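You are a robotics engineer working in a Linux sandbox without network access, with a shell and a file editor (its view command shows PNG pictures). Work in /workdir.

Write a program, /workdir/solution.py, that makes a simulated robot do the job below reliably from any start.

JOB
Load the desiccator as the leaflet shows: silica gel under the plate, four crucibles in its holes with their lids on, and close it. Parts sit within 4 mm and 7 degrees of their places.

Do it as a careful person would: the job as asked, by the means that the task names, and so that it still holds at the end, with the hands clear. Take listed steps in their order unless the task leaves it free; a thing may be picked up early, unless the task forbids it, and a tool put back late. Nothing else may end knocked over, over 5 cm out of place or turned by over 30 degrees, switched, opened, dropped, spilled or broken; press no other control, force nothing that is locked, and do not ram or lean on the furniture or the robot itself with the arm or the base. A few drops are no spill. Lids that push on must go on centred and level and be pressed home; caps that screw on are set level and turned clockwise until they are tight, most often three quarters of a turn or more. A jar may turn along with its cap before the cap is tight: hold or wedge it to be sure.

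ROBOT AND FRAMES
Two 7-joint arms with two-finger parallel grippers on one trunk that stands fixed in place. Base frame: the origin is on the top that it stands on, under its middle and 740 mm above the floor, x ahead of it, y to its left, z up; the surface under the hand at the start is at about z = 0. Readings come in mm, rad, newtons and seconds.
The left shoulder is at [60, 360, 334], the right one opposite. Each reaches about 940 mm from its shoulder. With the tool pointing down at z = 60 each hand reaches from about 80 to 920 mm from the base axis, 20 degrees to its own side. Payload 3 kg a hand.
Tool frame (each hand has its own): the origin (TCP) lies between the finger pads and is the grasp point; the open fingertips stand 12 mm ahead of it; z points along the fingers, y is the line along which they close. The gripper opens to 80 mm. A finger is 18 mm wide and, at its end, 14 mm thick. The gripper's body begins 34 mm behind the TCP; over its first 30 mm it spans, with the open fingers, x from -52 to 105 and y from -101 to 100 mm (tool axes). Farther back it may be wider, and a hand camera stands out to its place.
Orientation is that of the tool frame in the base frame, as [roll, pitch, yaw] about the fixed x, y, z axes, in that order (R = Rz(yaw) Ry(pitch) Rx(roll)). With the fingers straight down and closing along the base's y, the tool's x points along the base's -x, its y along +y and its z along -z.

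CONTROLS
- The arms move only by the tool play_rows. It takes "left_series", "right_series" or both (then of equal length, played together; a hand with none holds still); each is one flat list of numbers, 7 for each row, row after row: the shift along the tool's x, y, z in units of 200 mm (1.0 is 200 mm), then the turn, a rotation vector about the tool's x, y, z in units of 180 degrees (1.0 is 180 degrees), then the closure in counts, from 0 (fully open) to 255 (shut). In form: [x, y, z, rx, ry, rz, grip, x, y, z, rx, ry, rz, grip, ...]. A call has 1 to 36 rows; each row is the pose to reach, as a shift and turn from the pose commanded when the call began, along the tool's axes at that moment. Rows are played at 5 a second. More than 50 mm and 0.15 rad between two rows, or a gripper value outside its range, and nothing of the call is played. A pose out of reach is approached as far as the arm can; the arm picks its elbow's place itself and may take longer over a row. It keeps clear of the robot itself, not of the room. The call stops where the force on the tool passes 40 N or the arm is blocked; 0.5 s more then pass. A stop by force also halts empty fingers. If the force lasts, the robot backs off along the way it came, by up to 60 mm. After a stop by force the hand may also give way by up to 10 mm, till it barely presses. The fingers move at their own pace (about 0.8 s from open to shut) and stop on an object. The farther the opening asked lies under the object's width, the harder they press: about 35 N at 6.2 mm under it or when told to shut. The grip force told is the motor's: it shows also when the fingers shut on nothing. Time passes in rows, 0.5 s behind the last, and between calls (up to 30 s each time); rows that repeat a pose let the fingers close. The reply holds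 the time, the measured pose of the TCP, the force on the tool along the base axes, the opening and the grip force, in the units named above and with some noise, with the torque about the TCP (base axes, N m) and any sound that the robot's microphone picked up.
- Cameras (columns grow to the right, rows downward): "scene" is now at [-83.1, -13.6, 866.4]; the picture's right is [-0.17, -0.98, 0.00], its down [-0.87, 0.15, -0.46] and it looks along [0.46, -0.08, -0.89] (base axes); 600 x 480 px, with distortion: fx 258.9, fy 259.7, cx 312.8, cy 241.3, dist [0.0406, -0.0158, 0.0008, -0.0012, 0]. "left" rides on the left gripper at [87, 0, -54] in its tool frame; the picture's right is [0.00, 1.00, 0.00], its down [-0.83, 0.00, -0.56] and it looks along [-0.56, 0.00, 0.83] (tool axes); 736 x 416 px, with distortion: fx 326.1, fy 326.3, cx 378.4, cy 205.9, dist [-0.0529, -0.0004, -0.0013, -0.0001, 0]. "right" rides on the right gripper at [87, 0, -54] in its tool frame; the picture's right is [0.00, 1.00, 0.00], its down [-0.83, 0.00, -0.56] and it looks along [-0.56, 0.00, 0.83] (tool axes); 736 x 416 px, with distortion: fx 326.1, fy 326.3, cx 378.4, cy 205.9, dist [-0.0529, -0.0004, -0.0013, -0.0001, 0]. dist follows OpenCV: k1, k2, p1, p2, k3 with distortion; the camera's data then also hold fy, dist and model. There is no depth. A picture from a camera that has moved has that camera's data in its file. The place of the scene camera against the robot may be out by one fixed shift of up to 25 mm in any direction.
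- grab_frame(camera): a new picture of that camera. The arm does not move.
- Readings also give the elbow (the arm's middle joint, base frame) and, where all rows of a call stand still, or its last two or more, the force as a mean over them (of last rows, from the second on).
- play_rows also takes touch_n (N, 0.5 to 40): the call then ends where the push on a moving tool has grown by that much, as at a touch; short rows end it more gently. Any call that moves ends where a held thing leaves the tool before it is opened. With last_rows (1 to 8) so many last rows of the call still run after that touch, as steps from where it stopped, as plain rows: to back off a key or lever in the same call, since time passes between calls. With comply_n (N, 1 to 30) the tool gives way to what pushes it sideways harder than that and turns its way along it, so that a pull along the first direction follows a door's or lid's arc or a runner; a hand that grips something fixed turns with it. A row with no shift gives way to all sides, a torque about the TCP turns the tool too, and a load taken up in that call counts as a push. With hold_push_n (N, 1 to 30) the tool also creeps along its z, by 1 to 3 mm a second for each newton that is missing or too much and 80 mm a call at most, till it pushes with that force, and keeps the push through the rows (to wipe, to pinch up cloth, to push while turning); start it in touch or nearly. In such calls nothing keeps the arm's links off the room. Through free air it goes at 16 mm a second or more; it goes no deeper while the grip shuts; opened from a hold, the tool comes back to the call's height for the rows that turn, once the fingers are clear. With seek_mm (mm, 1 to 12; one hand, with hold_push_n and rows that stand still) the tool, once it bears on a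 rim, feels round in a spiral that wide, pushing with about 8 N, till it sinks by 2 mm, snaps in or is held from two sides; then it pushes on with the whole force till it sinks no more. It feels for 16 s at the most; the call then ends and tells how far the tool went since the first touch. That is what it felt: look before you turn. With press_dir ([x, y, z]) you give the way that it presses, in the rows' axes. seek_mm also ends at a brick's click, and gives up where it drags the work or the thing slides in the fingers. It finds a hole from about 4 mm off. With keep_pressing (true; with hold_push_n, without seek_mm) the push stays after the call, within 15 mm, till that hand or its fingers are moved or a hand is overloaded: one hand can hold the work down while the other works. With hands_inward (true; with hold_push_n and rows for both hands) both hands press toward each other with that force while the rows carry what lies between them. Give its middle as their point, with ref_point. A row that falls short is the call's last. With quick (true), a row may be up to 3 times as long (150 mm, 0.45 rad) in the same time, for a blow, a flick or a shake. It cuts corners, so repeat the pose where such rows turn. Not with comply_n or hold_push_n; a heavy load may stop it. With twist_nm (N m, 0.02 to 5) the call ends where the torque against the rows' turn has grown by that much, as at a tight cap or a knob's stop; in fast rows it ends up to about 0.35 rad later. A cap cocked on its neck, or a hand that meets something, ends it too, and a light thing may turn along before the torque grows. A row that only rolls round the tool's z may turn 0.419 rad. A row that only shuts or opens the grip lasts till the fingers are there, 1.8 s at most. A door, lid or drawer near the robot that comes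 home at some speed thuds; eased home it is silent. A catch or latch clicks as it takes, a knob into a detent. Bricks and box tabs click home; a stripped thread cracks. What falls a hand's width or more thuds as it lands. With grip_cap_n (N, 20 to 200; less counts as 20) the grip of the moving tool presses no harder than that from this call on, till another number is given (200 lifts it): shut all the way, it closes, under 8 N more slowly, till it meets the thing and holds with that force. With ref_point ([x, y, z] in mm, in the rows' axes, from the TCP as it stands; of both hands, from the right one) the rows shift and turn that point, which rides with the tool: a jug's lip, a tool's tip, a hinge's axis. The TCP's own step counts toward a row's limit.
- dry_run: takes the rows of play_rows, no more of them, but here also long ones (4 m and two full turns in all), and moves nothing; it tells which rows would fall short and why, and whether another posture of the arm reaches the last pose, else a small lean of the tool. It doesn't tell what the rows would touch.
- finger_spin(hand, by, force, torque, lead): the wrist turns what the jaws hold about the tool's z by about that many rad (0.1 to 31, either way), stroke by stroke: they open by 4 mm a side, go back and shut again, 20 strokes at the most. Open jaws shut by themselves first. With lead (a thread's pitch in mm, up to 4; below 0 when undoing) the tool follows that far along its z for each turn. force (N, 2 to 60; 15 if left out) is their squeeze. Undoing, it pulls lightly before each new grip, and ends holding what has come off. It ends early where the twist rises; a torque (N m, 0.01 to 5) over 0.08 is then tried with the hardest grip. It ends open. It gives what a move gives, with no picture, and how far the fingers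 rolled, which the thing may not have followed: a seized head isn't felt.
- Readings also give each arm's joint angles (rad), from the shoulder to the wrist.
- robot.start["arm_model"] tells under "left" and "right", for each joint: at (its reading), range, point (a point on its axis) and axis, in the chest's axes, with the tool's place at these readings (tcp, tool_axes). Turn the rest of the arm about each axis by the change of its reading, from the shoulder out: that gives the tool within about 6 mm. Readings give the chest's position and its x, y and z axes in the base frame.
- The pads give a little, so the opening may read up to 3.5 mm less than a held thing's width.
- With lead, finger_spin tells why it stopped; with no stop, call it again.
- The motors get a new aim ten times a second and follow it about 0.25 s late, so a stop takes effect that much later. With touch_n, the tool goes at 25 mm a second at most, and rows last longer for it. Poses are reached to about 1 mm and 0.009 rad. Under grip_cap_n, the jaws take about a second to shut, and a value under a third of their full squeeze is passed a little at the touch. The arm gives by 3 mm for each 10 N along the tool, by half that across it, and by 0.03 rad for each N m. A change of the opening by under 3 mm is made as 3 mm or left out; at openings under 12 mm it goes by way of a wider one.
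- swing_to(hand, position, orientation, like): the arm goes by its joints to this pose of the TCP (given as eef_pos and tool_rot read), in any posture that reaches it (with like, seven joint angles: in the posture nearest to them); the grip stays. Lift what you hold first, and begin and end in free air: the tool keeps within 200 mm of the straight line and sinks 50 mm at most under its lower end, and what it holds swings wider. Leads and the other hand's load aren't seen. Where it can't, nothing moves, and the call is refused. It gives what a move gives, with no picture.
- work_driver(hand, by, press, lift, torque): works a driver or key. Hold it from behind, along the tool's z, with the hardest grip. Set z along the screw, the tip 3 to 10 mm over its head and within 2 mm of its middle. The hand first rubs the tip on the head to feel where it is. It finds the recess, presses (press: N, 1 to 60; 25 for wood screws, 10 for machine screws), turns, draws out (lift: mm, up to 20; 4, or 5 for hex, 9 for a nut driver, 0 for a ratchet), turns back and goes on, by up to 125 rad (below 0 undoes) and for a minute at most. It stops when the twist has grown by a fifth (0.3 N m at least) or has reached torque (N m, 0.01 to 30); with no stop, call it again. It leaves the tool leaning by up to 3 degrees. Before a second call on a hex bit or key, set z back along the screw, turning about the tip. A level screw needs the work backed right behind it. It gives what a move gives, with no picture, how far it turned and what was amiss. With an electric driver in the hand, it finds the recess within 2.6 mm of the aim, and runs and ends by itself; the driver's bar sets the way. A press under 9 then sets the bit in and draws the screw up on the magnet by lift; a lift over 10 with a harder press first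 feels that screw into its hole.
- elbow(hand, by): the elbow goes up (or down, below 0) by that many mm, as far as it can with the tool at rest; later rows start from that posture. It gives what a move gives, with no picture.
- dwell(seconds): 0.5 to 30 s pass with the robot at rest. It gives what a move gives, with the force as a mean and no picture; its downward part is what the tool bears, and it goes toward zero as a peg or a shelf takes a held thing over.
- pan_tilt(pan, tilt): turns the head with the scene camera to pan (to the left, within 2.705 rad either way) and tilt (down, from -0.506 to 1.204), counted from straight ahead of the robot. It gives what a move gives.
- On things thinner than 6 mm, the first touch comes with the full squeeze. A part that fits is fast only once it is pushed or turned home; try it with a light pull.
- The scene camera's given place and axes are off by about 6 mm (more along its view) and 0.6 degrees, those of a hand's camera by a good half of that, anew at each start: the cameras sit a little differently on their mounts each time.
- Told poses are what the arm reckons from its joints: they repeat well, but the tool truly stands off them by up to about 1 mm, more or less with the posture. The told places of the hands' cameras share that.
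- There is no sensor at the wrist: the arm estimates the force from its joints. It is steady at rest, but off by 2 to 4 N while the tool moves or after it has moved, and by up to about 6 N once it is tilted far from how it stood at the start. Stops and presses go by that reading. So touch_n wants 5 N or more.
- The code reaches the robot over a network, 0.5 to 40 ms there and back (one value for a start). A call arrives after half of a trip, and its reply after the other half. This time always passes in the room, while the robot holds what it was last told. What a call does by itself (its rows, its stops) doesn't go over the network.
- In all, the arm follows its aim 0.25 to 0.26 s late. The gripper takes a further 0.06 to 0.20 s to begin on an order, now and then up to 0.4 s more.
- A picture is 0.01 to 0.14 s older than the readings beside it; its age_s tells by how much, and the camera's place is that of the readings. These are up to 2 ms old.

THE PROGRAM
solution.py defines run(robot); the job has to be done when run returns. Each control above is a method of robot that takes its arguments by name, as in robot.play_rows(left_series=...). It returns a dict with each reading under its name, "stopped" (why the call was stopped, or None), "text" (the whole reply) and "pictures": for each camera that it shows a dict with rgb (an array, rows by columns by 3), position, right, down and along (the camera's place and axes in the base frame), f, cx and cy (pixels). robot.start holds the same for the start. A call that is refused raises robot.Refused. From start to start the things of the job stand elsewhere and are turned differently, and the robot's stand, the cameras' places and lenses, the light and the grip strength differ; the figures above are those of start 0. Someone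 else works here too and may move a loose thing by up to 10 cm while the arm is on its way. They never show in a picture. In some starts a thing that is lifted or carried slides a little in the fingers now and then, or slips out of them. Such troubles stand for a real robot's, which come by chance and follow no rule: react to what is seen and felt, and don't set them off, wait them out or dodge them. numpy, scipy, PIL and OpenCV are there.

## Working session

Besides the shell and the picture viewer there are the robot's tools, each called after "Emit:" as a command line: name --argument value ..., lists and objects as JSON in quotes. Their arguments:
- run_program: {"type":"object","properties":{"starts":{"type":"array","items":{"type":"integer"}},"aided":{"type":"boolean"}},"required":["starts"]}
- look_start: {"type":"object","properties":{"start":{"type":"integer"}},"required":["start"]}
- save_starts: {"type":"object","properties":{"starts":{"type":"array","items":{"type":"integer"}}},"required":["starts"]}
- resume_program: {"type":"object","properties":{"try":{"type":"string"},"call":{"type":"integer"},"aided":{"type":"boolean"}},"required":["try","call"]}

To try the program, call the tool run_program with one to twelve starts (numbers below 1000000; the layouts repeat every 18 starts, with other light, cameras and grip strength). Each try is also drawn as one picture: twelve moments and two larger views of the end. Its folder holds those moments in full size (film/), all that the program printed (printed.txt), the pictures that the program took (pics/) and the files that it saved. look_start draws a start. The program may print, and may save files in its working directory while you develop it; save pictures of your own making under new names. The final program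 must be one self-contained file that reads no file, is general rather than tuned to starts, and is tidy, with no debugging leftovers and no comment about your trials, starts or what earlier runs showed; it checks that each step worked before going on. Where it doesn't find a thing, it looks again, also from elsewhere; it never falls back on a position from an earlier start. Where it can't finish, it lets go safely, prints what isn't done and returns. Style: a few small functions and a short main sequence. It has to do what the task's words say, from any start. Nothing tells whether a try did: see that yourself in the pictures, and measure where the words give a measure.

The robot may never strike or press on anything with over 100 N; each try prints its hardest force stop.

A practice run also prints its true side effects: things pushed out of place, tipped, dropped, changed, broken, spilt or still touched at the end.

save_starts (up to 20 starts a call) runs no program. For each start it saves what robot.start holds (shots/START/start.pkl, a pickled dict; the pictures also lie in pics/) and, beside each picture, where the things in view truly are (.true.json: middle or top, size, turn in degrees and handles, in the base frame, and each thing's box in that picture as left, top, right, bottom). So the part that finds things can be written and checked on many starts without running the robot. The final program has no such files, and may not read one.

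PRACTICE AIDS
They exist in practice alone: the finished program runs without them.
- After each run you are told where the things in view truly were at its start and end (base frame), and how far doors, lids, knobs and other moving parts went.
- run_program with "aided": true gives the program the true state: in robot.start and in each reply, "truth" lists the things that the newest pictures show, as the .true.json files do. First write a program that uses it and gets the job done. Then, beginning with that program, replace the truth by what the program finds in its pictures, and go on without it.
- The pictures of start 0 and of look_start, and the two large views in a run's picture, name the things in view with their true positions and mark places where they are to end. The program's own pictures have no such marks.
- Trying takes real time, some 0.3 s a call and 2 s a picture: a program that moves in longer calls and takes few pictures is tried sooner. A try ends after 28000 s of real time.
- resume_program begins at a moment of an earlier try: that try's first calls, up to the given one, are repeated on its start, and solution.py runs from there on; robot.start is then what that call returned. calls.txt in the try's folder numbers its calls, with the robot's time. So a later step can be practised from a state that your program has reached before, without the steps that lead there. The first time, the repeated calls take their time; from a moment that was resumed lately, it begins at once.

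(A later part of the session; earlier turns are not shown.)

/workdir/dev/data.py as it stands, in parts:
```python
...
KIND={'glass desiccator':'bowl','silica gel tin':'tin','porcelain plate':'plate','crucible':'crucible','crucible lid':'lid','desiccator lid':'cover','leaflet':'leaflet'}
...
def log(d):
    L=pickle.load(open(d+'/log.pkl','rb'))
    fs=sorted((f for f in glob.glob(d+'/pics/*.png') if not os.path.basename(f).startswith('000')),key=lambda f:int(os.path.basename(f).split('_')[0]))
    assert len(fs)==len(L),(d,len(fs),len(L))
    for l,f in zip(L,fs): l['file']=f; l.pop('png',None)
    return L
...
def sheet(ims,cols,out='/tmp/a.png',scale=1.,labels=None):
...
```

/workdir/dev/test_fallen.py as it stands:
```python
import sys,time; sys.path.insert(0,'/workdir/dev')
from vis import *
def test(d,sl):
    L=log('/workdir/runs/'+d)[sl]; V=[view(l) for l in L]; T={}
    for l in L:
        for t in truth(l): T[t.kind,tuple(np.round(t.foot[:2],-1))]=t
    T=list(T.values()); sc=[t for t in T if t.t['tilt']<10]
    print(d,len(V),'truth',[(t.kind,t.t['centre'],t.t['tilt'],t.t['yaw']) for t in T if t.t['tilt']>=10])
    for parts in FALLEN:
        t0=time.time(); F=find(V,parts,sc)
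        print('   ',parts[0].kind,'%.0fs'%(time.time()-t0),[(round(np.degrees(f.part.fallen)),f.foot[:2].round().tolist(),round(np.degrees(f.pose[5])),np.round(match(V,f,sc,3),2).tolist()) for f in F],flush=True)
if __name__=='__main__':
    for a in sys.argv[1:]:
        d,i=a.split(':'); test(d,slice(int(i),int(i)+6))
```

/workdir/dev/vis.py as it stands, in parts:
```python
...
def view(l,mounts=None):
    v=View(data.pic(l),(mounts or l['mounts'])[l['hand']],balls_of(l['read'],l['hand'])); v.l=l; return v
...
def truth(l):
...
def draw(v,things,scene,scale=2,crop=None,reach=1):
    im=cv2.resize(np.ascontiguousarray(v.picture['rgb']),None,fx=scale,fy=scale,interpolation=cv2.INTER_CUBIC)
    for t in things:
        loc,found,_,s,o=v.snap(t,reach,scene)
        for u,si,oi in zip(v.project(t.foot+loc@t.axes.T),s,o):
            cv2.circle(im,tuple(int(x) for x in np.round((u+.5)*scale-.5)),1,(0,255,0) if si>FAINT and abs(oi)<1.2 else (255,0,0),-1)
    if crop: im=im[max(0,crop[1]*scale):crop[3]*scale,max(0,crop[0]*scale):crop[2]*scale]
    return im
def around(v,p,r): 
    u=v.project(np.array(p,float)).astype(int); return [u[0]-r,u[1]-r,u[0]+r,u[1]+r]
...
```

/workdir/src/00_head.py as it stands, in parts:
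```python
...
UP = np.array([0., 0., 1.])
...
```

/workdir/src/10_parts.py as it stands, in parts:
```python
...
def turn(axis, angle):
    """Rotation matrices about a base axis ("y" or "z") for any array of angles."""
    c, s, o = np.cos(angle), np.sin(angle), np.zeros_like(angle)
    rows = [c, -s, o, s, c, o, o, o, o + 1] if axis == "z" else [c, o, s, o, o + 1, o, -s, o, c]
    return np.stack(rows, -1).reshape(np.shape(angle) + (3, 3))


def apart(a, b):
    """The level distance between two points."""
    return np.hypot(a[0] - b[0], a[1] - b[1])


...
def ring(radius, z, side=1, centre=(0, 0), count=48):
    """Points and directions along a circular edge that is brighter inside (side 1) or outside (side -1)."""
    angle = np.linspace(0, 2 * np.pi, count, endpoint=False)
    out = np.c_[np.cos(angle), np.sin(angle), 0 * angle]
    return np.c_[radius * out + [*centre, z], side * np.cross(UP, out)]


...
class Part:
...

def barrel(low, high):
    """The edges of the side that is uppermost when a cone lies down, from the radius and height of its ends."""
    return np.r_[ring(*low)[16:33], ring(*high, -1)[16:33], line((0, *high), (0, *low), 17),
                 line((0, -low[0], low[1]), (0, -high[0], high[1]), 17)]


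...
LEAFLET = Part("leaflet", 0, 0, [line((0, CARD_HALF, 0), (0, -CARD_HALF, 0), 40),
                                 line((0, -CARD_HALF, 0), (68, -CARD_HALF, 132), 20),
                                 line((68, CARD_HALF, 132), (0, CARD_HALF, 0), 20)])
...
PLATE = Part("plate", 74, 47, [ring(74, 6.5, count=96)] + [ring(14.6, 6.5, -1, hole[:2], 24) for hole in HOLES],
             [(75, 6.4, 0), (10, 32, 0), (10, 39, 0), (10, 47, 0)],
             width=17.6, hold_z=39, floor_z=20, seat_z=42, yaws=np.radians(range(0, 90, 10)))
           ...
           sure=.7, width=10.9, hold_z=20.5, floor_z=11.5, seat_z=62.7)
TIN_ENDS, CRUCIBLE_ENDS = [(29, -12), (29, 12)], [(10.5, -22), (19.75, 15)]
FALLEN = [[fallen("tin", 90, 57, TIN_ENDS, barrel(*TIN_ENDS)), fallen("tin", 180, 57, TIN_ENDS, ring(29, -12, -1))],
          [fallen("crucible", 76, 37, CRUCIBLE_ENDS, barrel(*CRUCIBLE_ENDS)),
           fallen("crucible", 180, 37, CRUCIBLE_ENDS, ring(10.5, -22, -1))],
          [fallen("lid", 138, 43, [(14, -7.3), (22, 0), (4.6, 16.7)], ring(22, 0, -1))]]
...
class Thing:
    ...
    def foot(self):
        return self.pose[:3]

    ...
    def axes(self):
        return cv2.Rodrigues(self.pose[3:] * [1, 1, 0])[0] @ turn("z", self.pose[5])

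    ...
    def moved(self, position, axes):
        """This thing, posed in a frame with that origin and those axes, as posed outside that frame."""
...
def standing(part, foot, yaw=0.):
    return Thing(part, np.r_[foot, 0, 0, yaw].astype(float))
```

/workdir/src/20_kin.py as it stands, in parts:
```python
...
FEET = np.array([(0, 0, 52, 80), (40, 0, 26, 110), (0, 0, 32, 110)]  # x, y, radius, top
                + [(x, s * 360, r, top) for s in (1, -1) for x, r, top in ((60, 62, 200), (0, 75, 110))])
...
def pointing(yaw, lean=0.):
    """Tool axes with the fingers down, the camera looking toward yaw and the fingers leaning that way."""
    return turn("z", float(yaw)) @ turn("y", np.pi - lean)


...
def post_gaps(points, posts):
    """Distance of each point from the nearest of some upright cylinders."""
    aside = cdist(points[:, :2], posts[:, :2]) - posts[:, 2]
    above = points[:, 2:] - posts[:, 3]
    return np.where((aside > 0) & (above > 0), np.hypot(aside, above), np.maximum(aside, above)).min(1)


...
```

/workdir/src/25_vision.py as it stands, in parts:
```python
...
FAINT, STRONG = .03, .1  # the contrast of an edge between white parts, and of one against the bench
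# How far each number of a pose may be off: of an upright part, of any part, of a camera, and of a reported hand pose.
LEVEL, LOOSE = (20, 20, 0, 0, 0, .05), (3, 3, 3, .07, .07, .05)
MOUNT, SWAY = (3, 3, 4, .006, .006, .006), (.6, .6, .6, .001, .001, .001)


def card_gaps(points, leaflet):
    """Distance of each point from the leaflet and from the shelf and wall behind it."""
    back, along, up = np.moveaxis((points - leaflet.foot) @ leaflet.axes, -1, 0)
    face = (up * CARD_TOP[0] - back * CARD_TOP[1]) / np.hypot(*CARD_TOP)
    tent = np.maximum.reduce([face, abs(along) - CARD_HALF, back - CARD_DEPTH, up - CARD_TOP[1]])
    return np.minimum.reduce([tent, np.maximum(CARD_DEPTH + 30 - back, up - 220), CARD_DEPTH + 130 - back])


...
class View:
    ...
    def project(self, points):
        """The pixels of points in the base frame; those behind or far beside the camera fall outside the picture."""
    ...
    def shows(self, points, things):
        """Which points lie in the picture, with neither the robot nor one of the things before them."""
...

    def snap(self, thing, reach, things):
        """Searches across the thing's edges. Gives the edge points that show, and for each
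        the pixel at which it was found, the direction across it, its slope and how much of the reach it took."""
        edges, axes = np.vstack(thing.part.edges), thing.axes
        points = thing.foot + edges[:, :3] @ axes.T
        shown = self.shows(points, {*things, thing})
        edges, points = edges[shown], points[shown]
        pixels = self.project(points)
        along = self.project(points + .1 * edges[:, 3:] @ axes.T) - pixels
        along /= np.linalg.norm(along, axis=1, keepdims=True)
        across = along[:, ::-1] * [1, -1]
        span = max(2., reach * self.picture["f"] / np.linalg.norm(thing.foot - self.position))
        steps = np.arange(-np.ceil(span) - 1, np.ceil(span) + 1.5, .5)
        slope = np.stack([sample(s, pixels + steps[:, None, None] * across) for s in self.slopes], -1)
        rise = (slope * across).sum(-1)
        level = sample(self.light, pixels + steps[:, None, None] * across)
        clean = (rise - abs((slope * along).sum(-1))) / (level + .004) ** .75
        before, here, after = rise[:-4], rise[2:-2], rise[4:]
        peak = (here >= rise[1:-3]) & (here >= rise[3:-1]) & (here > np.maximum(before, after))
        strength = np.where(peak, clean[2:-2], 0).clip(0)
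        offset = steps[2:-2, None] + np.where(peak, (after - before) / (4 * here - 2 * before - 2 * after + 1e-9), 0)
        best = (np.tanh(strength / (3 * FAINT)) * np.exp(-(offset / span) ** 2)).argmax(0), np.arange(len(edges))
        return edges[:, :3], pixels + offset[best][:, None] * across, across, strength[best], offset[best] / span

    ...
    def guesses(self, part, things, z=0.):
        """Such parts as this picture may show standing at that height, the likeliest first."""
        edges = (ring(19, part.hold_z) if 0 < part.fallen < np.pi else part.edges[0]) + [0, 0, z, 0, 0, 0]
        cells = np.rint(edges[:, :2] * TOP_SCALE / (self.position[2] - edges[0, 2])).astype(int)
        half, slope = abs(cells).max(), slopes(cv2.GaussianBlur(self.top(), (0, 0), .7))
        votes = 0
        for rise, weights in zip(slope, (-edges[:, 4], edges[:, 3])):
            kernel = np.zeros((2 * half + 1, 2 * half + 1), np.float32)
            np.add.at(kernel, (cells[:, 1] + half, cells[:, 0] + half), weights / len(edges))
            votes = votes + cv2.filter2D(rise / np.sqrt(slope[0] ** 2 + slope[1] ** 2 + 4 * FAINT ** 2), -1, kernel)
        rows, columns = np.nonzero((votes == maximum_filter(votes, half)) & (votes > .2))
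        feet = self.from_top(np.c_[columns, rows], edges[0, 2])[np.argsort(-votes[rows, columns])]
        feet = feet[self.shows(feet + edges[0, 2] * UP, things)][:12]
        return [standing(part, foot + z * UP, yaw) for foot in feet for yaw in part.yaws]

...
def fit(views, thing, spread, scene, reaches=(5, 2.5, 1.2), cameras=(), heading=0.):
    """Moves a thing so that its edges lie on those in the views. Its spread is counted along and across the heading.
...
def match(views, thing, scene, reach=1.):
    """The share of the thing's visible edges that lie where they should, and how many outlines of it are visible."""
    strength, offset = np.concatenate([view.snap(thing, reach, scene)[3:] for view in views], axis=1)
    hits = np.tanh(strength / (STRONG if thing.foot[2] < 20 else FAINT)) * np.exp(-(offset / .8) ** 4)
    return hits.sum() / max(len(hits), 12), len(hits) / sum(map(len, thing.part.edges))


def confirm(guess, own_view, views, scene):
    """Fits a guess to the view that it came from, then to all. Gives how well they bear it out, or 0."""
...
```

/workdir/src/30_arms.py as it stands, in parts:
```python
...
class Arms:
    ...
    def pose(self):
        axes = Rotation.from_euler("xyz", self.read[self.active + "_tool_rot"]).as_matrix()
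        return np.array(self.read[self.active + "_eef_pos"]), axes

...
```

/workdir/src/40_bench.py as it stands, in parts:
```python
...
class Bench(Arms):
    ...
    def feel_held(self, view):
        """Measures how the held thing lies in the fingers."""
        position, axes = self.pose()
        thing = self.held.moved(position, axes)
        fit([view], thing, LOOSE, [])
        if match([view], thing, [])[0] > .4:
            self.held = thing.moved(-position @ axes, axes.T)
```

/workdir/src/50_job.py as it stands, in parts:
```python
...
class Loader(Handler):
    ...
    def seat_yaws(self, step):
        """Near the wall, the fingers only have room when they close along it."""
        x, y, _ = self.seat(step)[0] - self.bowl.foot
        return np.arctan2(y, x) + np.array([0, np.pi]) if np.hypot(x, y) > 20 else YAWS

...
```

```bash
cd /workdir && python - <<'E'
p='src/25_vision.py'; s=open(p).read()
s=s.replace('''# How far each number of a pose may be off: of an upright part, of any part, of a camera, and of a reported hand pose.
LEVEL, LOOSE = (20, 20, 0, 0, 0, .05), (3, 3, 3, .07, .07, .05)
MOUNT, SWAY = (3, 3, 4, .006, .006, .006), (.6, .6, .6, .001, .001, .001)
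''','''
# How far each number of a pose may be off.
LEVEL = (20, 20, 0, 0, 0, .05)  # a part that stands on something level
LOOSE = (3, 3, 3, .07, .07, .05)  # one that may sit askew
PINCHED = (.8, .6, 3, .02, .05, .05)  # one between the fingers
MOUNT = (3, 3, 4, .006, .006, .006)  # a camera on its hand
SWAY = (.6, .6, .6, .001, .001, .001)  # a hand as the arm reckons it
''')
open(p,'w').write(s)
p='src/40_bench.py'; s=open(p).read()
s=s.replace("fit([view], thing, LOOSE, [])\n","fit([view], thing, PINCHED, [], heading=np.arctan2(-axes[0, 1], axes[1, 1]))\n")
open(p,'w').write(s)
p='src/50_job.py'; s=open(p).read()
s=s.replace('''        """Near the wall, the fingers only have room when they close along it."""
''','''        """The plate goes in square, as the leaflet shows it. Near the wall, the fingers have to close along it."""
        if self.held and self.held.part is PLATE:
            return np.radians([45, 135, 225, 315]) - self.held.moved(0, pointing(0)).pose[5]
''')
open(p,'w').write(s)
E
cat > /tmp/f.py <<'E'
import sys; sys.path.insert(0,'/workdir/dev')
from vis import *
ims=[];lab=[]
for a in sys.argv[1:]:
    d,i=a.split(':'); L=log('/workdir/runs/'+d)[int(i):int(i)+6]
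    T={}
    for l in L:
        for t in truth(l): T[t.kind,tuple(np.round(t.foot[:2],-1))]=t
    T=list(T.values()); sc=[t for t in T if t.t['tilt']<10]; V=[view(l) for l in L]
    for t in T:
        if t.t['tilt']>=10:
            print(a,t.t)
            part=min((p for p in sum(FALLEN,[]) if p.kind==t.kind),key=lambda p:abs(np.degrees(p.fallen)-t.t['tilt']))
            best=None
            for yaw in np.radians(range(0,360,15)):
                g=standing(part,[*t.t['centre'][:2],0],yaw); fit(V,g,LEVEL,sc,(9,5,2)); m=match(V,g,sc,3)
                if not best or m[0]>best[0][0]: best=m,g
            m,g=best; print('   best',np.round(m,2),g.foot[:2],np.degrees(g.pose[5]).round(),[np.round(match([v],g,sc,3),2).tolist() for v in V])
            for v in V:
                if v.shows(g.foot[None]+15*UP,sc)[0]:
                    c=around(v,g.foot+15*UP,28)
                    if min(c)>=0: ims.append(draw(v,[g],sc,4,c,3)); lab.append(a[4:])
sheet(ims,7,'/tmp/a.png',1,lab)
E
python /tmp/f.py 020_start14:52 020_start7:29 020_start7:52 020_start11:31
```

```text
020_start14:52 {'name': 'crucible', 'centre': [262.0, 160.0, 15.0], 'size': [39.0, 39.0, 37.0], 'yaw': 112.0, 'tilt': 76, 'foot_top_z': [-15.0, 45.0]}
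   best [0.61 3.  ] [258.01 159.97] 180.0 [[0.0, 0.0], [0.46, 1.0], [0.92, 1.0], [0.0, 0.0], [0.0, 0.0], [0.45, 1.0]]
020_start14:52 {'name': 'crucible', 'centre': [273.0, 93.0, 15.0], 'size': [39.0, 39.0, 37.0], 'yaw': -69.0, 'tilt': 76, 'foot_top_z': [-16.0, 46.0]}
   best [0.53 3.  ] [275.64  93.93] 5.0 [[0.0, 0.0], [0.43, 1.0], [0.69, 1.0], [0.0, 0.0], [0.0, 0.0], [0.47, 1.0]]
020_start7:29 {'name': 'crucible', 'centre': [612.0, -334.0, 15.0], 'size': [39.0, 39.0, 37.0], 'yaw': -27.0, 'tilt': 76, 'foot_top_z': [-10.0, 41.0]}
   best [0.77 3.84] [ 616.07 -335.17] 303.0 [[0.9, 1.0], [0.66, 1.0], [0.0, 0.0], [0.9, 0.84], [0.66, 1.0], [0.0, 0.0]]
020_start7:29 {'name': 'crucible', 'centre': [504.0, 102.0, 15.0], 'size': [39.0, 39.0, 37.0], 'yaw': -146.0, 'tilt': 76, 'foot_top_z': [-11.0, 41.0]}
   best [0.72 5.51] [502.76 106.94] 121.0 [[0.47, 0.88], [0.63, 0.63], [0.93, 1.0], [0.81, 1.0], [0.72, 1.0], [0.71, 1.0]]
020_start7:52 {'name': 'crucible', 'centre': [612.0, -334.0, 15.0], 'size': [39.0, 39.0, 37.0], 'yaw': -27.0, 'tilt': 76, 'foot_top_z': [-10.0, 41.0]}
   best [0.72 3.88] [ 615.68 -335.47] 303.0 [[0.85, 1.0], [0.66, 1.0], [0.0, 0.0], [0.7, 0.88], [0.68, 1.0], [0.0, 0.0]]
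020_start7:52 {'name': 'crucible', 'centre': [515.0, 74.0, 15.0], 'size': [39.0, 39.0, 37.0], 'yaw': -154.0, 'tilt': 76, 'foot_top_z': [-10.0, 41.0]}
   best [0.73 5.22] [514.64  79.01] 115.0 [[0.49, 0.63], [0.66, 0.59], [0.94, 1.0], [0.78, 1.0], [0.69, 1.0], [0.69, 1.0]]
020_start11:31 {'name': 'crucible', 'centre': [377.0, 288.0, 15.0], 'size': [39.0, 39.0, 37.0], 'yaw': 113.0, 'tilt': 76, 'foot_top_z': [-15.0, 45.0]}
   best [0.73 4.74] [379.28 290.04] 30.0 [[0.92, 1.0], [0.78, 1.0], [0.82, 1.0], [0.0, 0.0], [0.54, 1.0], [0.56, 0.74]]
020_start11:31 {'name': 'crucible', 'centre': [498.0, 281.0, 15.0], 'size': [39.0, 39.0, 37.0], 'yaw': 88.0, 'tilt': 76, 'foot_top_z': [-11.0, 41.0]}
   best [0.78 4.  ] [501.45 280.98] 0.0 [[0.96, 1.0], [0.79, 1.0], [0.96, 1.0], [0.0, 0.0], [0.39, 1.0], [0.0, 0.0]]
```

View /tmp/a.png

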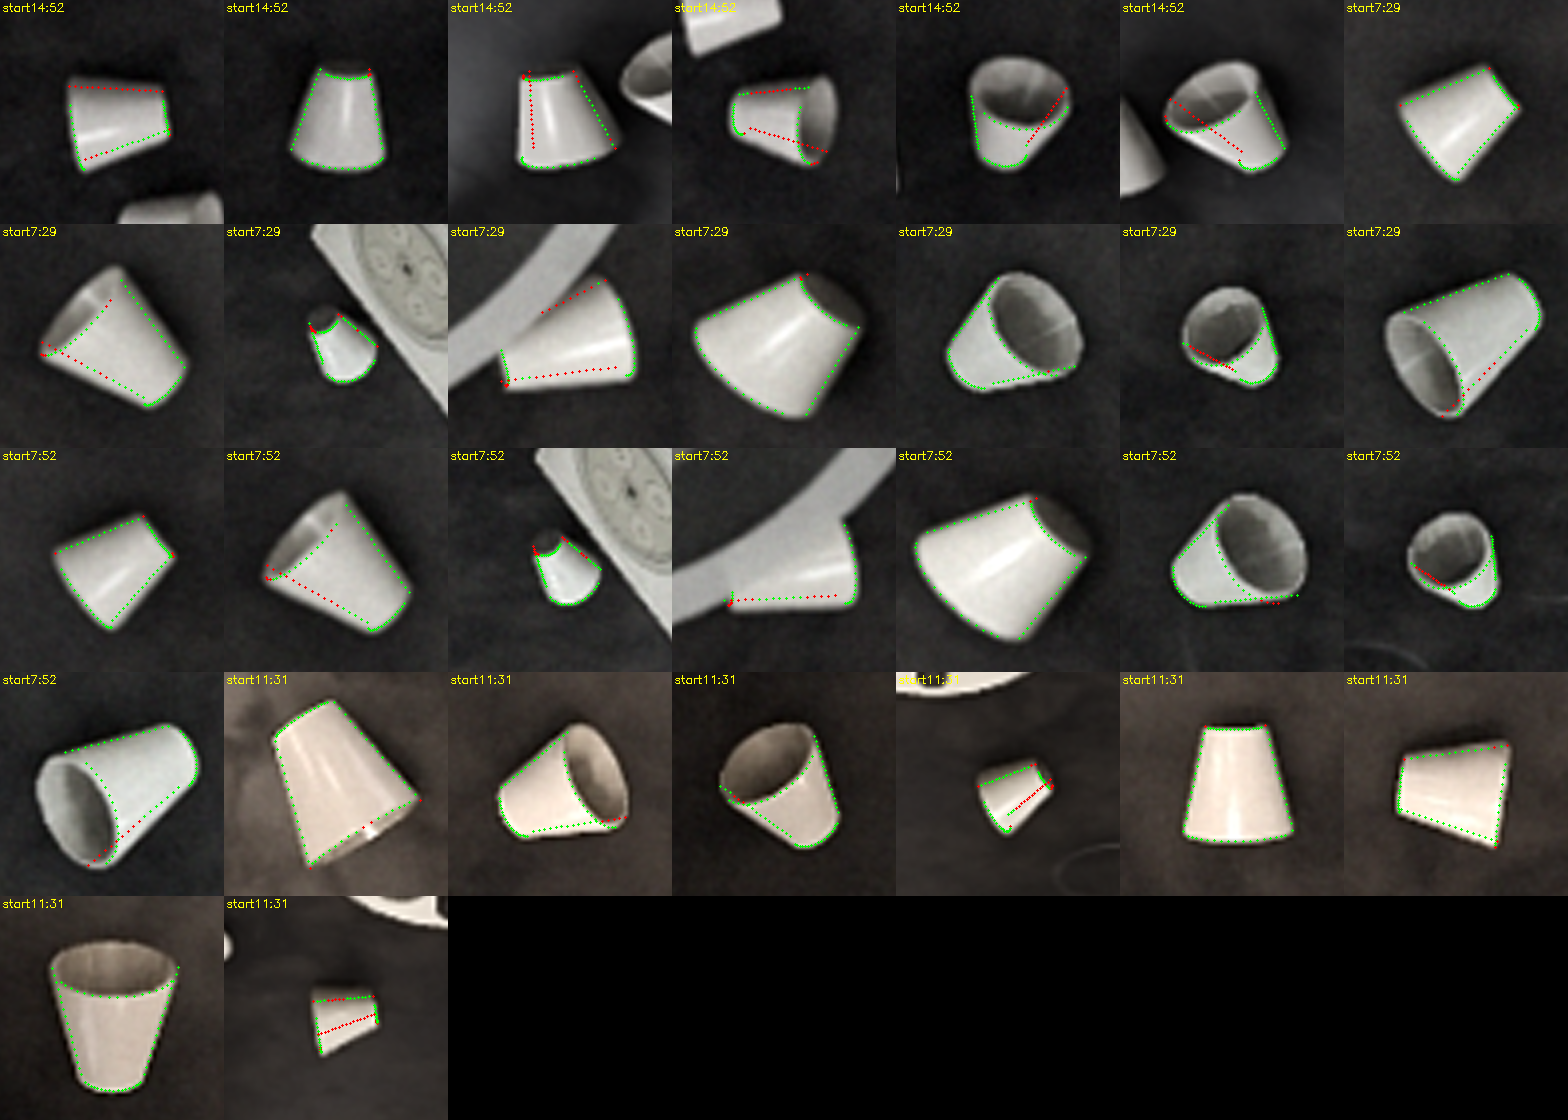

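```bash
cd /workdir && python - <<'E'
p='src/10_parts.py'; s=open(p).read()
old=s[s.index('def barrel('):s.index('HOLES = ')]
new='''def fallen(kind, degrees, width, profile):
    """A part that lies tipped over. Its profile gives radii and heights, counted from where the fingers take it."""
    hull = np.vstack([ring(*circle)[:, :3] for circle in profile]) @ turn("y", np.radians(degrees)).T
    lift = -hull[:, 2].min()
    return Part(kind, np.hypot(*hull[:, :2].T).max(), np.ptp(hull[:, 2]), [ring(width / 2, lift)], sure=.7,
                width=width, hold_z=lift, yaws=np.radians(range(0, 360, 45 if degrees < 180 else 360)),
                fallen=np.radians(degrees), hull=hull + lift * UP)


'''
s=s.replace(old,new)
old=s[s.index('TIN_ENDS, CRUCIBLE_ENDS'):s.index('STEPS = ')]
new='''FALLEN = [[fallen("tin", degrees, 57, [(29, -12), (29, 12)]) for degrees in (90, 180)],
          [fallen("crucible", degrees, 37, [(10.5, -22), (19.75, 15)]) for degrees in (76, 180)],
          [fallen("lid", 138, 43, [(14, -7.3), (22, -3), (22, 0), (4.6, 16.7)])]]
'''
s=s.replace(old,new); open(p,'w').write(s)
p='src/25_vision.py'; s=open(p).read()
s=s.replace('''    def snap(self, thing, reach, things):''','''    def edges(self, thing):
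        """The edges to look for: of a fallen thing, its outline as seen from here."""
        if not thing.part.fallen:
            return np.vstack(thing.part.edges)
        pixels = np.float32(self.project(thing.foot + thing.part.hull @ thing.axes.T))
        loop = cv2.convexHull(pixels, clockwise=True, returnPoints=False).ravel()
        corners = thing.part.hull[np.r_[loop, loop[0]]]
        run = np.r_[0, np.linalg.norm(np.diff(corners, axis=0), axis=1).cumsum()]
        points = np.column_stack([np.interp(np.linspace(0, run[-1], 49), run, column) for column in corners.T])
        return np.c_[(points[1:] + points[:-1]) / 2, np.diff(points, axis=0)]

    def snap(self, thing, reach, things):''')
s=s.replace("edges, axes = np.vstack(thing.part.edges), thing.axes","edges, axes = self.edges(thing), thing.axes")
s=s.replace("edges = (ring(19, part.hold_z) if 0 < part.fallen < np.pi else part.edges[0]) + [0, 0, z, 0, 0, 0]","edges = part.edges[0] + [0, 0, z, 0, 0, 0]")
s=s.replace("LEVEL = (20, 20, 0, 0, 0, .05)","LEVEL = (20, 20, 0, 0, 0, .3)")
open(p,'w').write(s)
E
sed -i 's/range(0,360,15)/range(0,360,45)/' /tmp/f.py; python /tmp/f.py 020_start14:52 020_start14:29 020_start7:29 020_start11:31 020_start11:54 | cut -c1-220
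```

```text
020_start14:52 {'name': 'crucible', 'centre': [262.0, 160.0, 15.0], 'size': [39.0, 39.0, 37.0], 'yaw': 112.0, 'tilt': 76, 'foot_top_z': [-15.0, 45.0]}
   best [0.66 3.  ] [257.9  159.94] 180.0 [[0.0, 0.0], [0.7, 1.0], [0.78, 1.0], [0.0, 0.0], [0.0, 0.0], [0.5, 1.0]]
020_start14:52 {'name': 'crucible', 'centre': [273.0, 93.0, 15.0], 'size': [39.0, 39.0, 37.0], 'yaw': -69.0, 'tilt': 76, 'foot_top_z': [-16.0, 46.0]}
   best [0.83 3.  ] [274.83  93.52] 6.0 [[0.0, 0.0], [0.76, 1.0], [0.98, 1.0], [0.0, 0.0], [0.0, 0.0], [0.75, 1.0]]
020_start14:29 {'name': 'crucible', 'centre': [262.0, 160.0, 15.0], 'size': [39.0, 39.0, 37.0], 'yaw': 112.0, 'tilt': 76, 'foot_top_z': [-15.0, 45.0]}
   best [0.66 3.  ] [257.97 159.93] 180.0 [[0.0, 0.0], [0.0, 0.0], [0.52, 1.0], [0.0, 0.0], [0.69, 1.0], [0.78, 1.0]]
020_start14:29 {'name': 'crucible', 'centre': [309.0, 14.0, 15.0], 'size': [39.0, 39.0, 37.0], 'yaw': 178.0, 'tilt': 76, 'foot_top_z': [-13.0, 44.0]}
   best [0.75 3.08] [306.33  17.18] 121.0 [[0.38, 0.17], [0.25, 0.33], [0.88, 0.88], [0.0, 0.0], [0.86, 0.71], [0.76, 1.0]]
020_start7:29 {'name': 'crucible', 'centre': [612.0, -334.0, 15.0], 'size': [39.0, 39.0, 37.0], 'yaw': -27.0, 'tilt': 76, 'foot_top_z': [-10.0, 41.0]}
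   best [0.8  3.79] [ 616.14 -335.23] 304.0 [[0.78, 1.0], [0.96, 1.0], [0.0, 0.0], [0.82, 0.79], [0.64, 1.0], [0.0, 0.0]]
020_start7:29 {'name': 'crucible', 'centre': [504.0, 102.0, 15.0], 'size': [39.0, 39.0, 37.0], 'yaw': -146.0, 'tilt': 76, 'foot_top_z': [-11.0, 41.0]}
   best [0.88 5.29] [502.8  106.59] 122.0 [[0.68, 0.77], [0.83, 0.52], [0.79, 1.0], [0.98, 1.0], [0.98, 1.0], [0.96, 1.0]]
020_start11:31 {'name': 'crucible', 'centre': [377.0, 288.0, 15.0], 'size': [39.0, 39.0, 37.0], 'yaw': 113.0, 'tilt': 76, 'foot_top_z': [-15.0, 45.0]}
   best [0.79 4.79] [378.93 289.79] 30.0 [[0.87, 1.0], [1.0, 1.0], [0.98, 1.0], [0.0, 0.0], [0.51, 1.0], [0.55, 0.79]]
020_start11:31 {'name': 'crucible', 'centre': [498.0, 281.0, 15.0], 'size': [39.0, 39.0, 37.0], 'yaw': 88.0, 'tilt': 76, 'foot_top_z': [-11.0, 41.0]}
   best [0.79 4.08] [501.27 281.28] 0.0 [[0.87, 1.0], [0.78, 1.0], [0.99, 1.0], [0.05, 0.08], [0.59, 1.0], [0.0, 0.0]]
020_start11:54 {'name': 'crucible', 'centre': [240.0, 208.0, 19.0], 'size': [39.0, 39.0, 37.0], 'yaw': -86.0, 'tilt': 180, 'foot_top_z': [0.0, 37.0]}
   best [0.89 3.48] [239.13 208.57] 286.0 [[0.0, 0.0], [0.94, 0.48], [0.83, 1.0], [0.0, 0.0], [0.86, 1.0], [0.95, 1.0]]
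020_start11:54 {'name': 'crucible', 'centre': [498.0, 281.0, 15.0], 'size': [39.0, 39.0, 37.0], 'yaw': 88.0, 'tilt': 76, 'foot_top_z': [-11.0, 41.0]}
   best [0.8  4.08] [501.04 281.4 ] 0.0 [[0.04, 0.08], [0.59, 1.0], [0.0, 0.0], [0.88, 1.0], [0.82, 1.0], [0.99, 1.0]]
```

View /tmp/a.png

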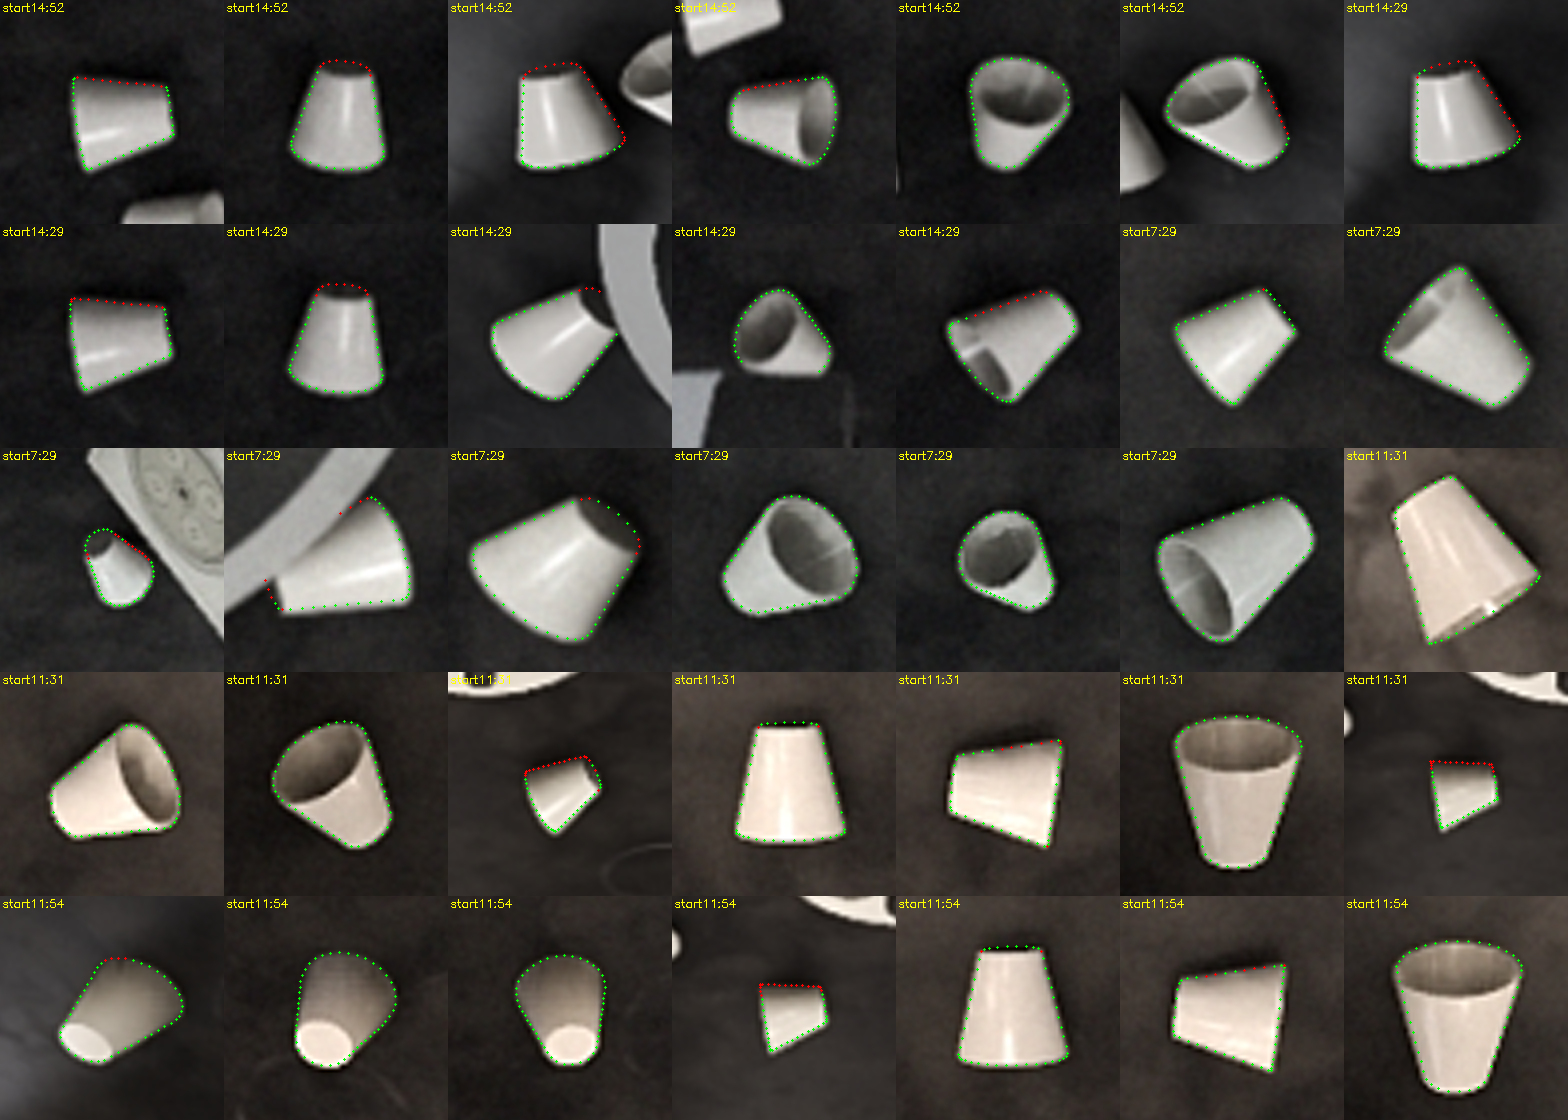

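```bash
cd /workdir && sed -i 's/\[ring(width \/ 2, lift)\], sure=.7,/[ring(width \/ 2, lift)], sure=.58,/' src/10_parts.py && python dev/test_fallen.py 020_start14:52 020_start14:29 020_start7:29 020_start7:52 020_start11:31 020_start11:54 021_start5:0 021_start8:0 | cut -c1-250
python - <<'E'
import sys; sys.path.insert(0,'/workdir/dev')
from vis import *
for d in ('016_start33','012_start7'):
    L=log('/workdir/runs/'+d)
    print(d,[(i,l['tag'],[(t['name'],t['centre'],t['tilt']) for t in l['truth'] if t['tilt']>30 and t['name'] in KIND]) for i,l in enumerate(L) if any(t['tilt']>30 and t['name'] in KIND for t in l['truth'])][:10], L[0].keys())
E
```

```text
020_start14 6 truth [('crucible', [262.0, 160.0, 15.0], 76, 112.0), ('crucible', [273.0, 93.0, 15.0], 76, -69.0)]
    tin 2s []
    crucible 4s [(76, [615.0, -5.0], 80, [0.74, 1.6]), (76, [258.0, 160.0], 180, [0.67, 3.0]), (76, [616.0, 70.0], 80, [0.66, 1.52]), (76, [610.0, -240.0], 278, [0.6, 1.9])]
    lid 4s [(138, [614.0, -304.0], 320, [0.77, 1.5])]
020_start14 6 truth [('crucible', [262.0, 160.0, 15.0], 76, 112.0), ('crucible', [309.0, 14.0, 15.0], 76, 178.0)]
    tin 2s []
    crucible 5s [(76, [306.0, 17.0], 121, [0.76, 3.08]), (76, [615.0, 14.0], 81, [0.75, 1.44]), (76, [615.0, -14.0], 278, [0.74, 1.44]), (76, [616.0, 65.0], 80, [0.67, 1.33]), (76, [258.0, 160.0], 180, [0.66, 3.0]), (76, [610.0, -241.0], 277, [0.65, 
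    lid 5s []
020_start7 6 truth [('crucible', [612.0, -334.0, 15.0], 76, -27.0), ('crucible', [504.0, 102.0, 15.0], 76, -146.0)]
    tin 2s []
    crucible 5s [(76, [503.0, 107.0], 122, [0.88, 5.29]), (76, [616.0, -335.0], 304, [0.8, 3.79])]
    lid 7s []
020_start7 6 truth [('crucible', [612.0, -334.0, 15.0], 76, -27.0), ('crucible', [515.0, 74.0, 15.0], 76, -154.0)]
    tin 2s []
    crucible 5s [(76, [514.0, 79.0], 118, [0.89, 5.19]), (76, [616.0, -335.0], 304, [0.74, 3.83])]
    lid 7s []
020_start11 6 truth [('crucible', [377.0, 288.0, 15.0], 76, 113.0), ('crucible', [498.0, 281.0, 15.0], 76, 88.0)]
    tin 2s []
    crucible 6s [(76, [501.0, 281.0], 0, [0.79, 4.08]), (76, [379.0, 290.0], 30, [0.79, 4.79]), (76, [616.0, -205.0], 278, [0.66, 1.35]), (76, [618.0, 37.0], 278, [0.59, 2.15]), (76, [619.0, 105.0], 81, [0.59, 2.17])]
    lid 5s []
020_start11 6 truth [('crucible', [240.0, 208.0, 19.0], 180, -86.0), ('crucible', [498.0, 281.0, 15.0], 76, 88.0)]
    tin 2s []
    crucible 6s [(180, [239.0, 209.0], 47, [0.89, 3.48]), (76, [501.0, 281.0], 0, [0.8, 4.08]), (76, [616.0, -181.0], 278, [0.67, 1.35]), (76, [618.0, -2.0], 81, [0.65, 1.75]), (76, [619.0, 105.0], 81, [0.62, 1.62]), (76, [616.0, -211.0], 278, [0.61,
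    lid 6s [(138, [625.0, 111.0], 43, [0.61, 1.15])]
021_start5 6 truth []
    tin 2s []
    crucible 2s [(76, [-55.0, -302.0], 8, [0.7, 1.33]), (76, [-49.0, 304.0], -7, [0.68, 1.19])]
    lid 3s [(138, [-47.0, 306.0], 167, [0.65, 0.98]), (138, [-51.0, -304.0], 200, [0.64, 1.1])]
021_start8 6 truth []
    tin 2s []
    crucible 2s [(76, [-46.0, 304.0], -6, [0.74, 1.15]), (76, [-38.0, -295.0], 0, [0.62, 1.35])]
    lid 2s [(138, [-45.0, 305.0], 176, [0.63, 1.15])]
016_start33 [(51, 'check crucible', [('crucible', [279.0, -186.0, 59.0], 33)]), (52, 'high crucible', [('crucible', [279.0, -186.0, 59.0], 33)]), (53, 'low crucible', [('crucible', [279.0, -186.0, 59.0], 33)]), (54, 'open crucible', [('crucible', [279.0, -186.0, 59.0], 33)]), (55, 'lifted crucible', [('crucible', [279.0, -186.0, 59.0], 33)]), (56, 'above crucible', [('crucible', [279.0, -186.0, 59.0], 33)]), (57, 'inspect crucible', [('crucible', [279.0, -186.0, 59.0], 33)]), (58, 'near crucible', [('crucible', [279.0, -186.0, 59.0], 33)]), (59, 'check crucible', [('crucible', [280.0, -186.0, 59.0], 33)]), (60, 'high crucible', [('crucible', [280.0, -186.0, 59.0], 33)])] dict_keys(['tag', 'hand', 'pic', 'truth', 'read', 'file'])
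012_start7 [(17, 'inspect tin', [('silica gel tin', [584.0, 268.0, 12.0], 180)]), (18, 'survey', [('silica gel tin', [584.0, 268.0, 12.0], 180)]), (19, 'survey', [('silica gel tin', [584.0, 268.0, 12.0], 180)]), (20, 'survey', [('silica gel tin', [584.0, 268.0, 12.0], 180)]), (21, 'survey', [('silica gel tin', [584.0, 268.0, 12.0], 180)]), (22, 'survey', [('silica gel tin', [584.0, 268.0, 12.0], 180)]), (23, 'survey', [('silica gel tin', [584.0, 268.0, 12.0], 180)])] dict_keys(['tag', 'hand', 'pic', 'truth', 'read', 'file'])
```

```bash
cd /workdir && python - <<'E'
p='src/25_vision.py'; s=open(p).read()
s=s.replace('''        feet = feet[self.shows(feet + edges[0, 2] * UP, things)][:12]
''','''        room = np.min([post_gaps(feet, FEET)] + [card_gaps(feet, t) for t in things if t.part is LEAFLET], 0)
        feet = feet[self.shows(feet + edges[0, 2] * UP, things) & (room > .6 * part.radius)][:12]
''')
open(p,'w').write(s)
E
python dev/test_fallen.py 020_start14:52 020_start14:29 020_start7:29 020_start7:52 020_start11:31 020_start11:54 021_start5:0 021_start8:0 021_start6:0 021_start9:0 021_start10:0 019_start2:0| cut -c1-250 | grep -v '\[\]$'
```

```text
020_start14 6 truth [('crucible', [262.0, 160.0, 15.0], 76, 112.0), ('crucible', [273.0, 93.0, 15.0], 76, -69.0)]
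    crucible 3s [(76, [258.0, 160.0], 180, [0.67, 3.0])]
020_start14 6 truth [('crucible', [262.0, 160.0, 15.0], 76, 112.0), ('crucible', [309.0, 14.0, 15.0], 76, 178.0)]
    crucible 4s [(76, [306.0, 17.0], 121, [0.76, 3.08]), (76, [258.0, 160.0], 180, [0.66, 3.0])]
020_start7 6 truth [('crucible', [612.0, -334.0, 15.0], 76, -27.0), ('crucible', [504.0, 102.0, 15.0], 76, -146.0)]
    crucible 5s [(76, [503.0, 107.0], 122, [0.88, 5.29]), (76, [616.0, -335.0], 304, [0.8, 3.79])]
020_start7 6 truth [('crucible', [612.0, -334.0, 15.0], 76, -27.0), ('crucible', [515.0, 74.0, 15.0], 76, -154.0)]
    crucible 5s [(76, [514.0, 79.0], 118, [0.89, 5.19]), (76, [616.0, -335.0], 304, [0.74, 3.83])]
020_start11 6 truth [('crucible', [377.0, 288.0, 15.0], 76, 113.0), ('crucible', [498.0, 281.0, 15.0], 76, 88.0)]
    crucible 5s [(76, [501.0, 281.0], 0, [0.79, 4.08]), (76, [379.0, 290.0], 30, [0.79, 4.79])]
020_start11 6 truth [('crucible', [240.0, 208.0, 19.0], 180, -86.0), ('crucible', [498.0, 281.0, 15.0], 76, 88.0)]
    crucible 4s [(180, [239.0, 209.0], 47, [0.89, 3.48]), (76, [501.0, 281.0], 0, [0.8, 4.08])]
```

```bash
cd /workdir && cat > /tmp/g.py <<'E'
import sys; sys.path.insert(0,'/workdir/dev')
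from vis import *
import vis
L=log('/workdir/runs/020_start14')[52:58]; V=[view(l) for l in L]; T={}
for l in L:
    for t in truth(l): T[t.kind,tuple(np.round(t.foot[:2],-1))]=t
T=list(T.values()); sc=[t for t in T if t.t['tilt']<10]
part=FALLEN[1][0]
for k,v in enumerate(V):
    G=v.guesses(part,sc)
    print(k,len(G)//8,[(g.foot[:2].round().tolist()) for g in G[::8]])
    for g in G:
        if apart(g.foot,(275,93))<25:
            m=match([v],g,sc,10)[0]; y=np.degrees(g.pose[5]); c=confirm(g,v,V,sc); print('   ',y,round(m,2),round(c,2),g.foot[:2],np.degrees(g.pose[5]).round())
print([(t.kind,t.foot[:2]) for t in sc if apart(t.foot,(275,93))<130])
E
python /tmp/g.py
```

```text
0 12 [[423.0, 452.0], [483.0, 64.0], [441.0, 174.0], [503.0, 165.0], [382.0, 233.0], [426.0, 77.0], [419.0, 158.0], [520.0, 143.0], [445.0, 107.0], [514.0, 88.0], [485.0, 136.0], [412.0, 99.0]]
1 12 [[263.0, 89.0], [260.0, 156.0], [483.0, 67.0], [285.0, 102.0], [55.0, 440.0], [419.0, 164.0], [66.0, 441.0], [409.0, 103.0], [446.0, 184.0], [428.0, 80.0], [519.0, 94.0], [406.0, -118.0]]
    0.0 0.35 0 [263.3   88.76] 0.0
    45.0 0.33 0 [263.3   88.76] 45.0
    90.0 0.37 0 [263.3   88.76] 90.0
    135.0 0.28 0 [263.3   88.76] 135.0
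    180.0 0.31 0 [263.3   88.76] 180.0
    225.0 0.2 0 [263.3   88.76] 225.0
    270.0 0.32 0 [263.3   88.76] 270.0
    315.0 0.21 0 [263.3   88.76] 315.0
    0.0 0.17 0 [285.22 101.55] 0.0
    45.0 0.08 0 [285.22 101.55] 45.0
    90.0 0.29 0 [285.22 101.55] 90.0
    135.0 0.17 0 [285.22 101.55] 135.0
    180.0 0.11 0 [285.22 101.55] 180.0
    225.0 0.41 0 [285.22 101.55] 225.0
    270.0 0.29 0 [285.22 101.55] 270.0
    315.0 0.27 0 [285.22 101.55] 315.0
2 12 [[197.0, -129.0], [327.0, 904.0], [244.0, 156.0], [166.0, -221.0], [266.0, 160.0], [259.0, 92.0], [431.0, 452.0], [78.0, -263.0], [292.0, 101.0], [347.0, -195.0], [367.0, -102.0], [434.0, 74.0]]
    0.0 0.28 0 [258.86  92.05] 0.0
    45.0 0.09 0 [258.86  92.05] 45.0
    90.0 0.21 0 [258.86  92.05] 90.0
    135.0 0.21 0 [258.86  92.05] 135.0
    180.0 0.12 0 [258.86  92.05] 180.0
    225.0 0.18 0 [258.86  92.05] 225.0
    270.0 0.23 0 [258.86  92.05] 270.0
    315.0 0.06 0 [258.86  92.05] 315.0
    0.0 0.25 0 [291.79 101.19] 0.0
    45.0 0.11 0 [291.79 101.19] 45.0
    90.0 0.26 0 [291.79 101.19] 90.0
    135.0 0.17 0 [291.79 101.19] 135.0
    180.0 0.22 0 [291.79 101.19] 180.0
    225.0 0.5 0 [285.25  96.82] 228.0
    270.0 0.2 0 [291.79 101.19] 270.0
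    315.0 0.27 0 [291.79 101.19] 315.0
3 12 [[369.0, -124.0], [509.0, -812.0], [354.0, -124.0], [500.0, 158.0], [487.0, 54.0], [429.0, 60.0], [520.0, 130.0], [447.0, 132.0], [444.0, 165.0], [409.0, 87.0], [418.0, 145.0], [354.0, -384.0]]
4 12 [[193.0, -141.0], [162.0, -234.0], [-151.0, 115.0], [454.0, -435.0], [-175.0, 143.0], [446.0, 168.0], [494.0, 166.0], [-210.0, 166.0], [-222.0, 181.0], [441.0, -447.0], [419.0, 146.0], [430.0, 55.0]]
5 12 [[165.0, -231.0], [196.0, -435.0], [263.0, -506.0], [261.0, 95.0], [197.0, -138.0], [243.0, 174.0], [263.0, 163.0], [77.0, 263.0], [57.0, 272.0], [290.0, 88.0], [467.0, -417.0], [460.0, -433.0]]
    0.0 0.2 0 [261.2   95.41] 0.0
    45.0 0.14 0 [261.2   95.41] 45.0
    90.0 0.14 0 [261.2   95.41] 90.0
    135.0 0.29 0 [261.2   95.41] 135.0
    180.0 0.14 0 [261.2   95.41] 180.0
    225.0 0.22 0 [261.2   95.41] 225.0
    270.0 0.22 0 [261.2   95.41] 270.0
    315.0 0.2 0 [261.2   95.41] 315.0
    0.0 0.04 0 [290.37  88.12] 0.0
    45.0 0.25 0 [290.37  88.12] 45.0
    90.0 0.25 0 [290.37  88.12] 90.0
    135.0 0.41 0 [290.37  88.12] 135.0
    180.0 0.19 0 [290.37  88.12] 180.0
    225.0 0.11 0 [290.37  88.12] 225.0
    270.0 0.17 0 [290.37  88.12] 270.0
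    315.0 0.04 0 [290.37  88.12] 315.0
[]
```

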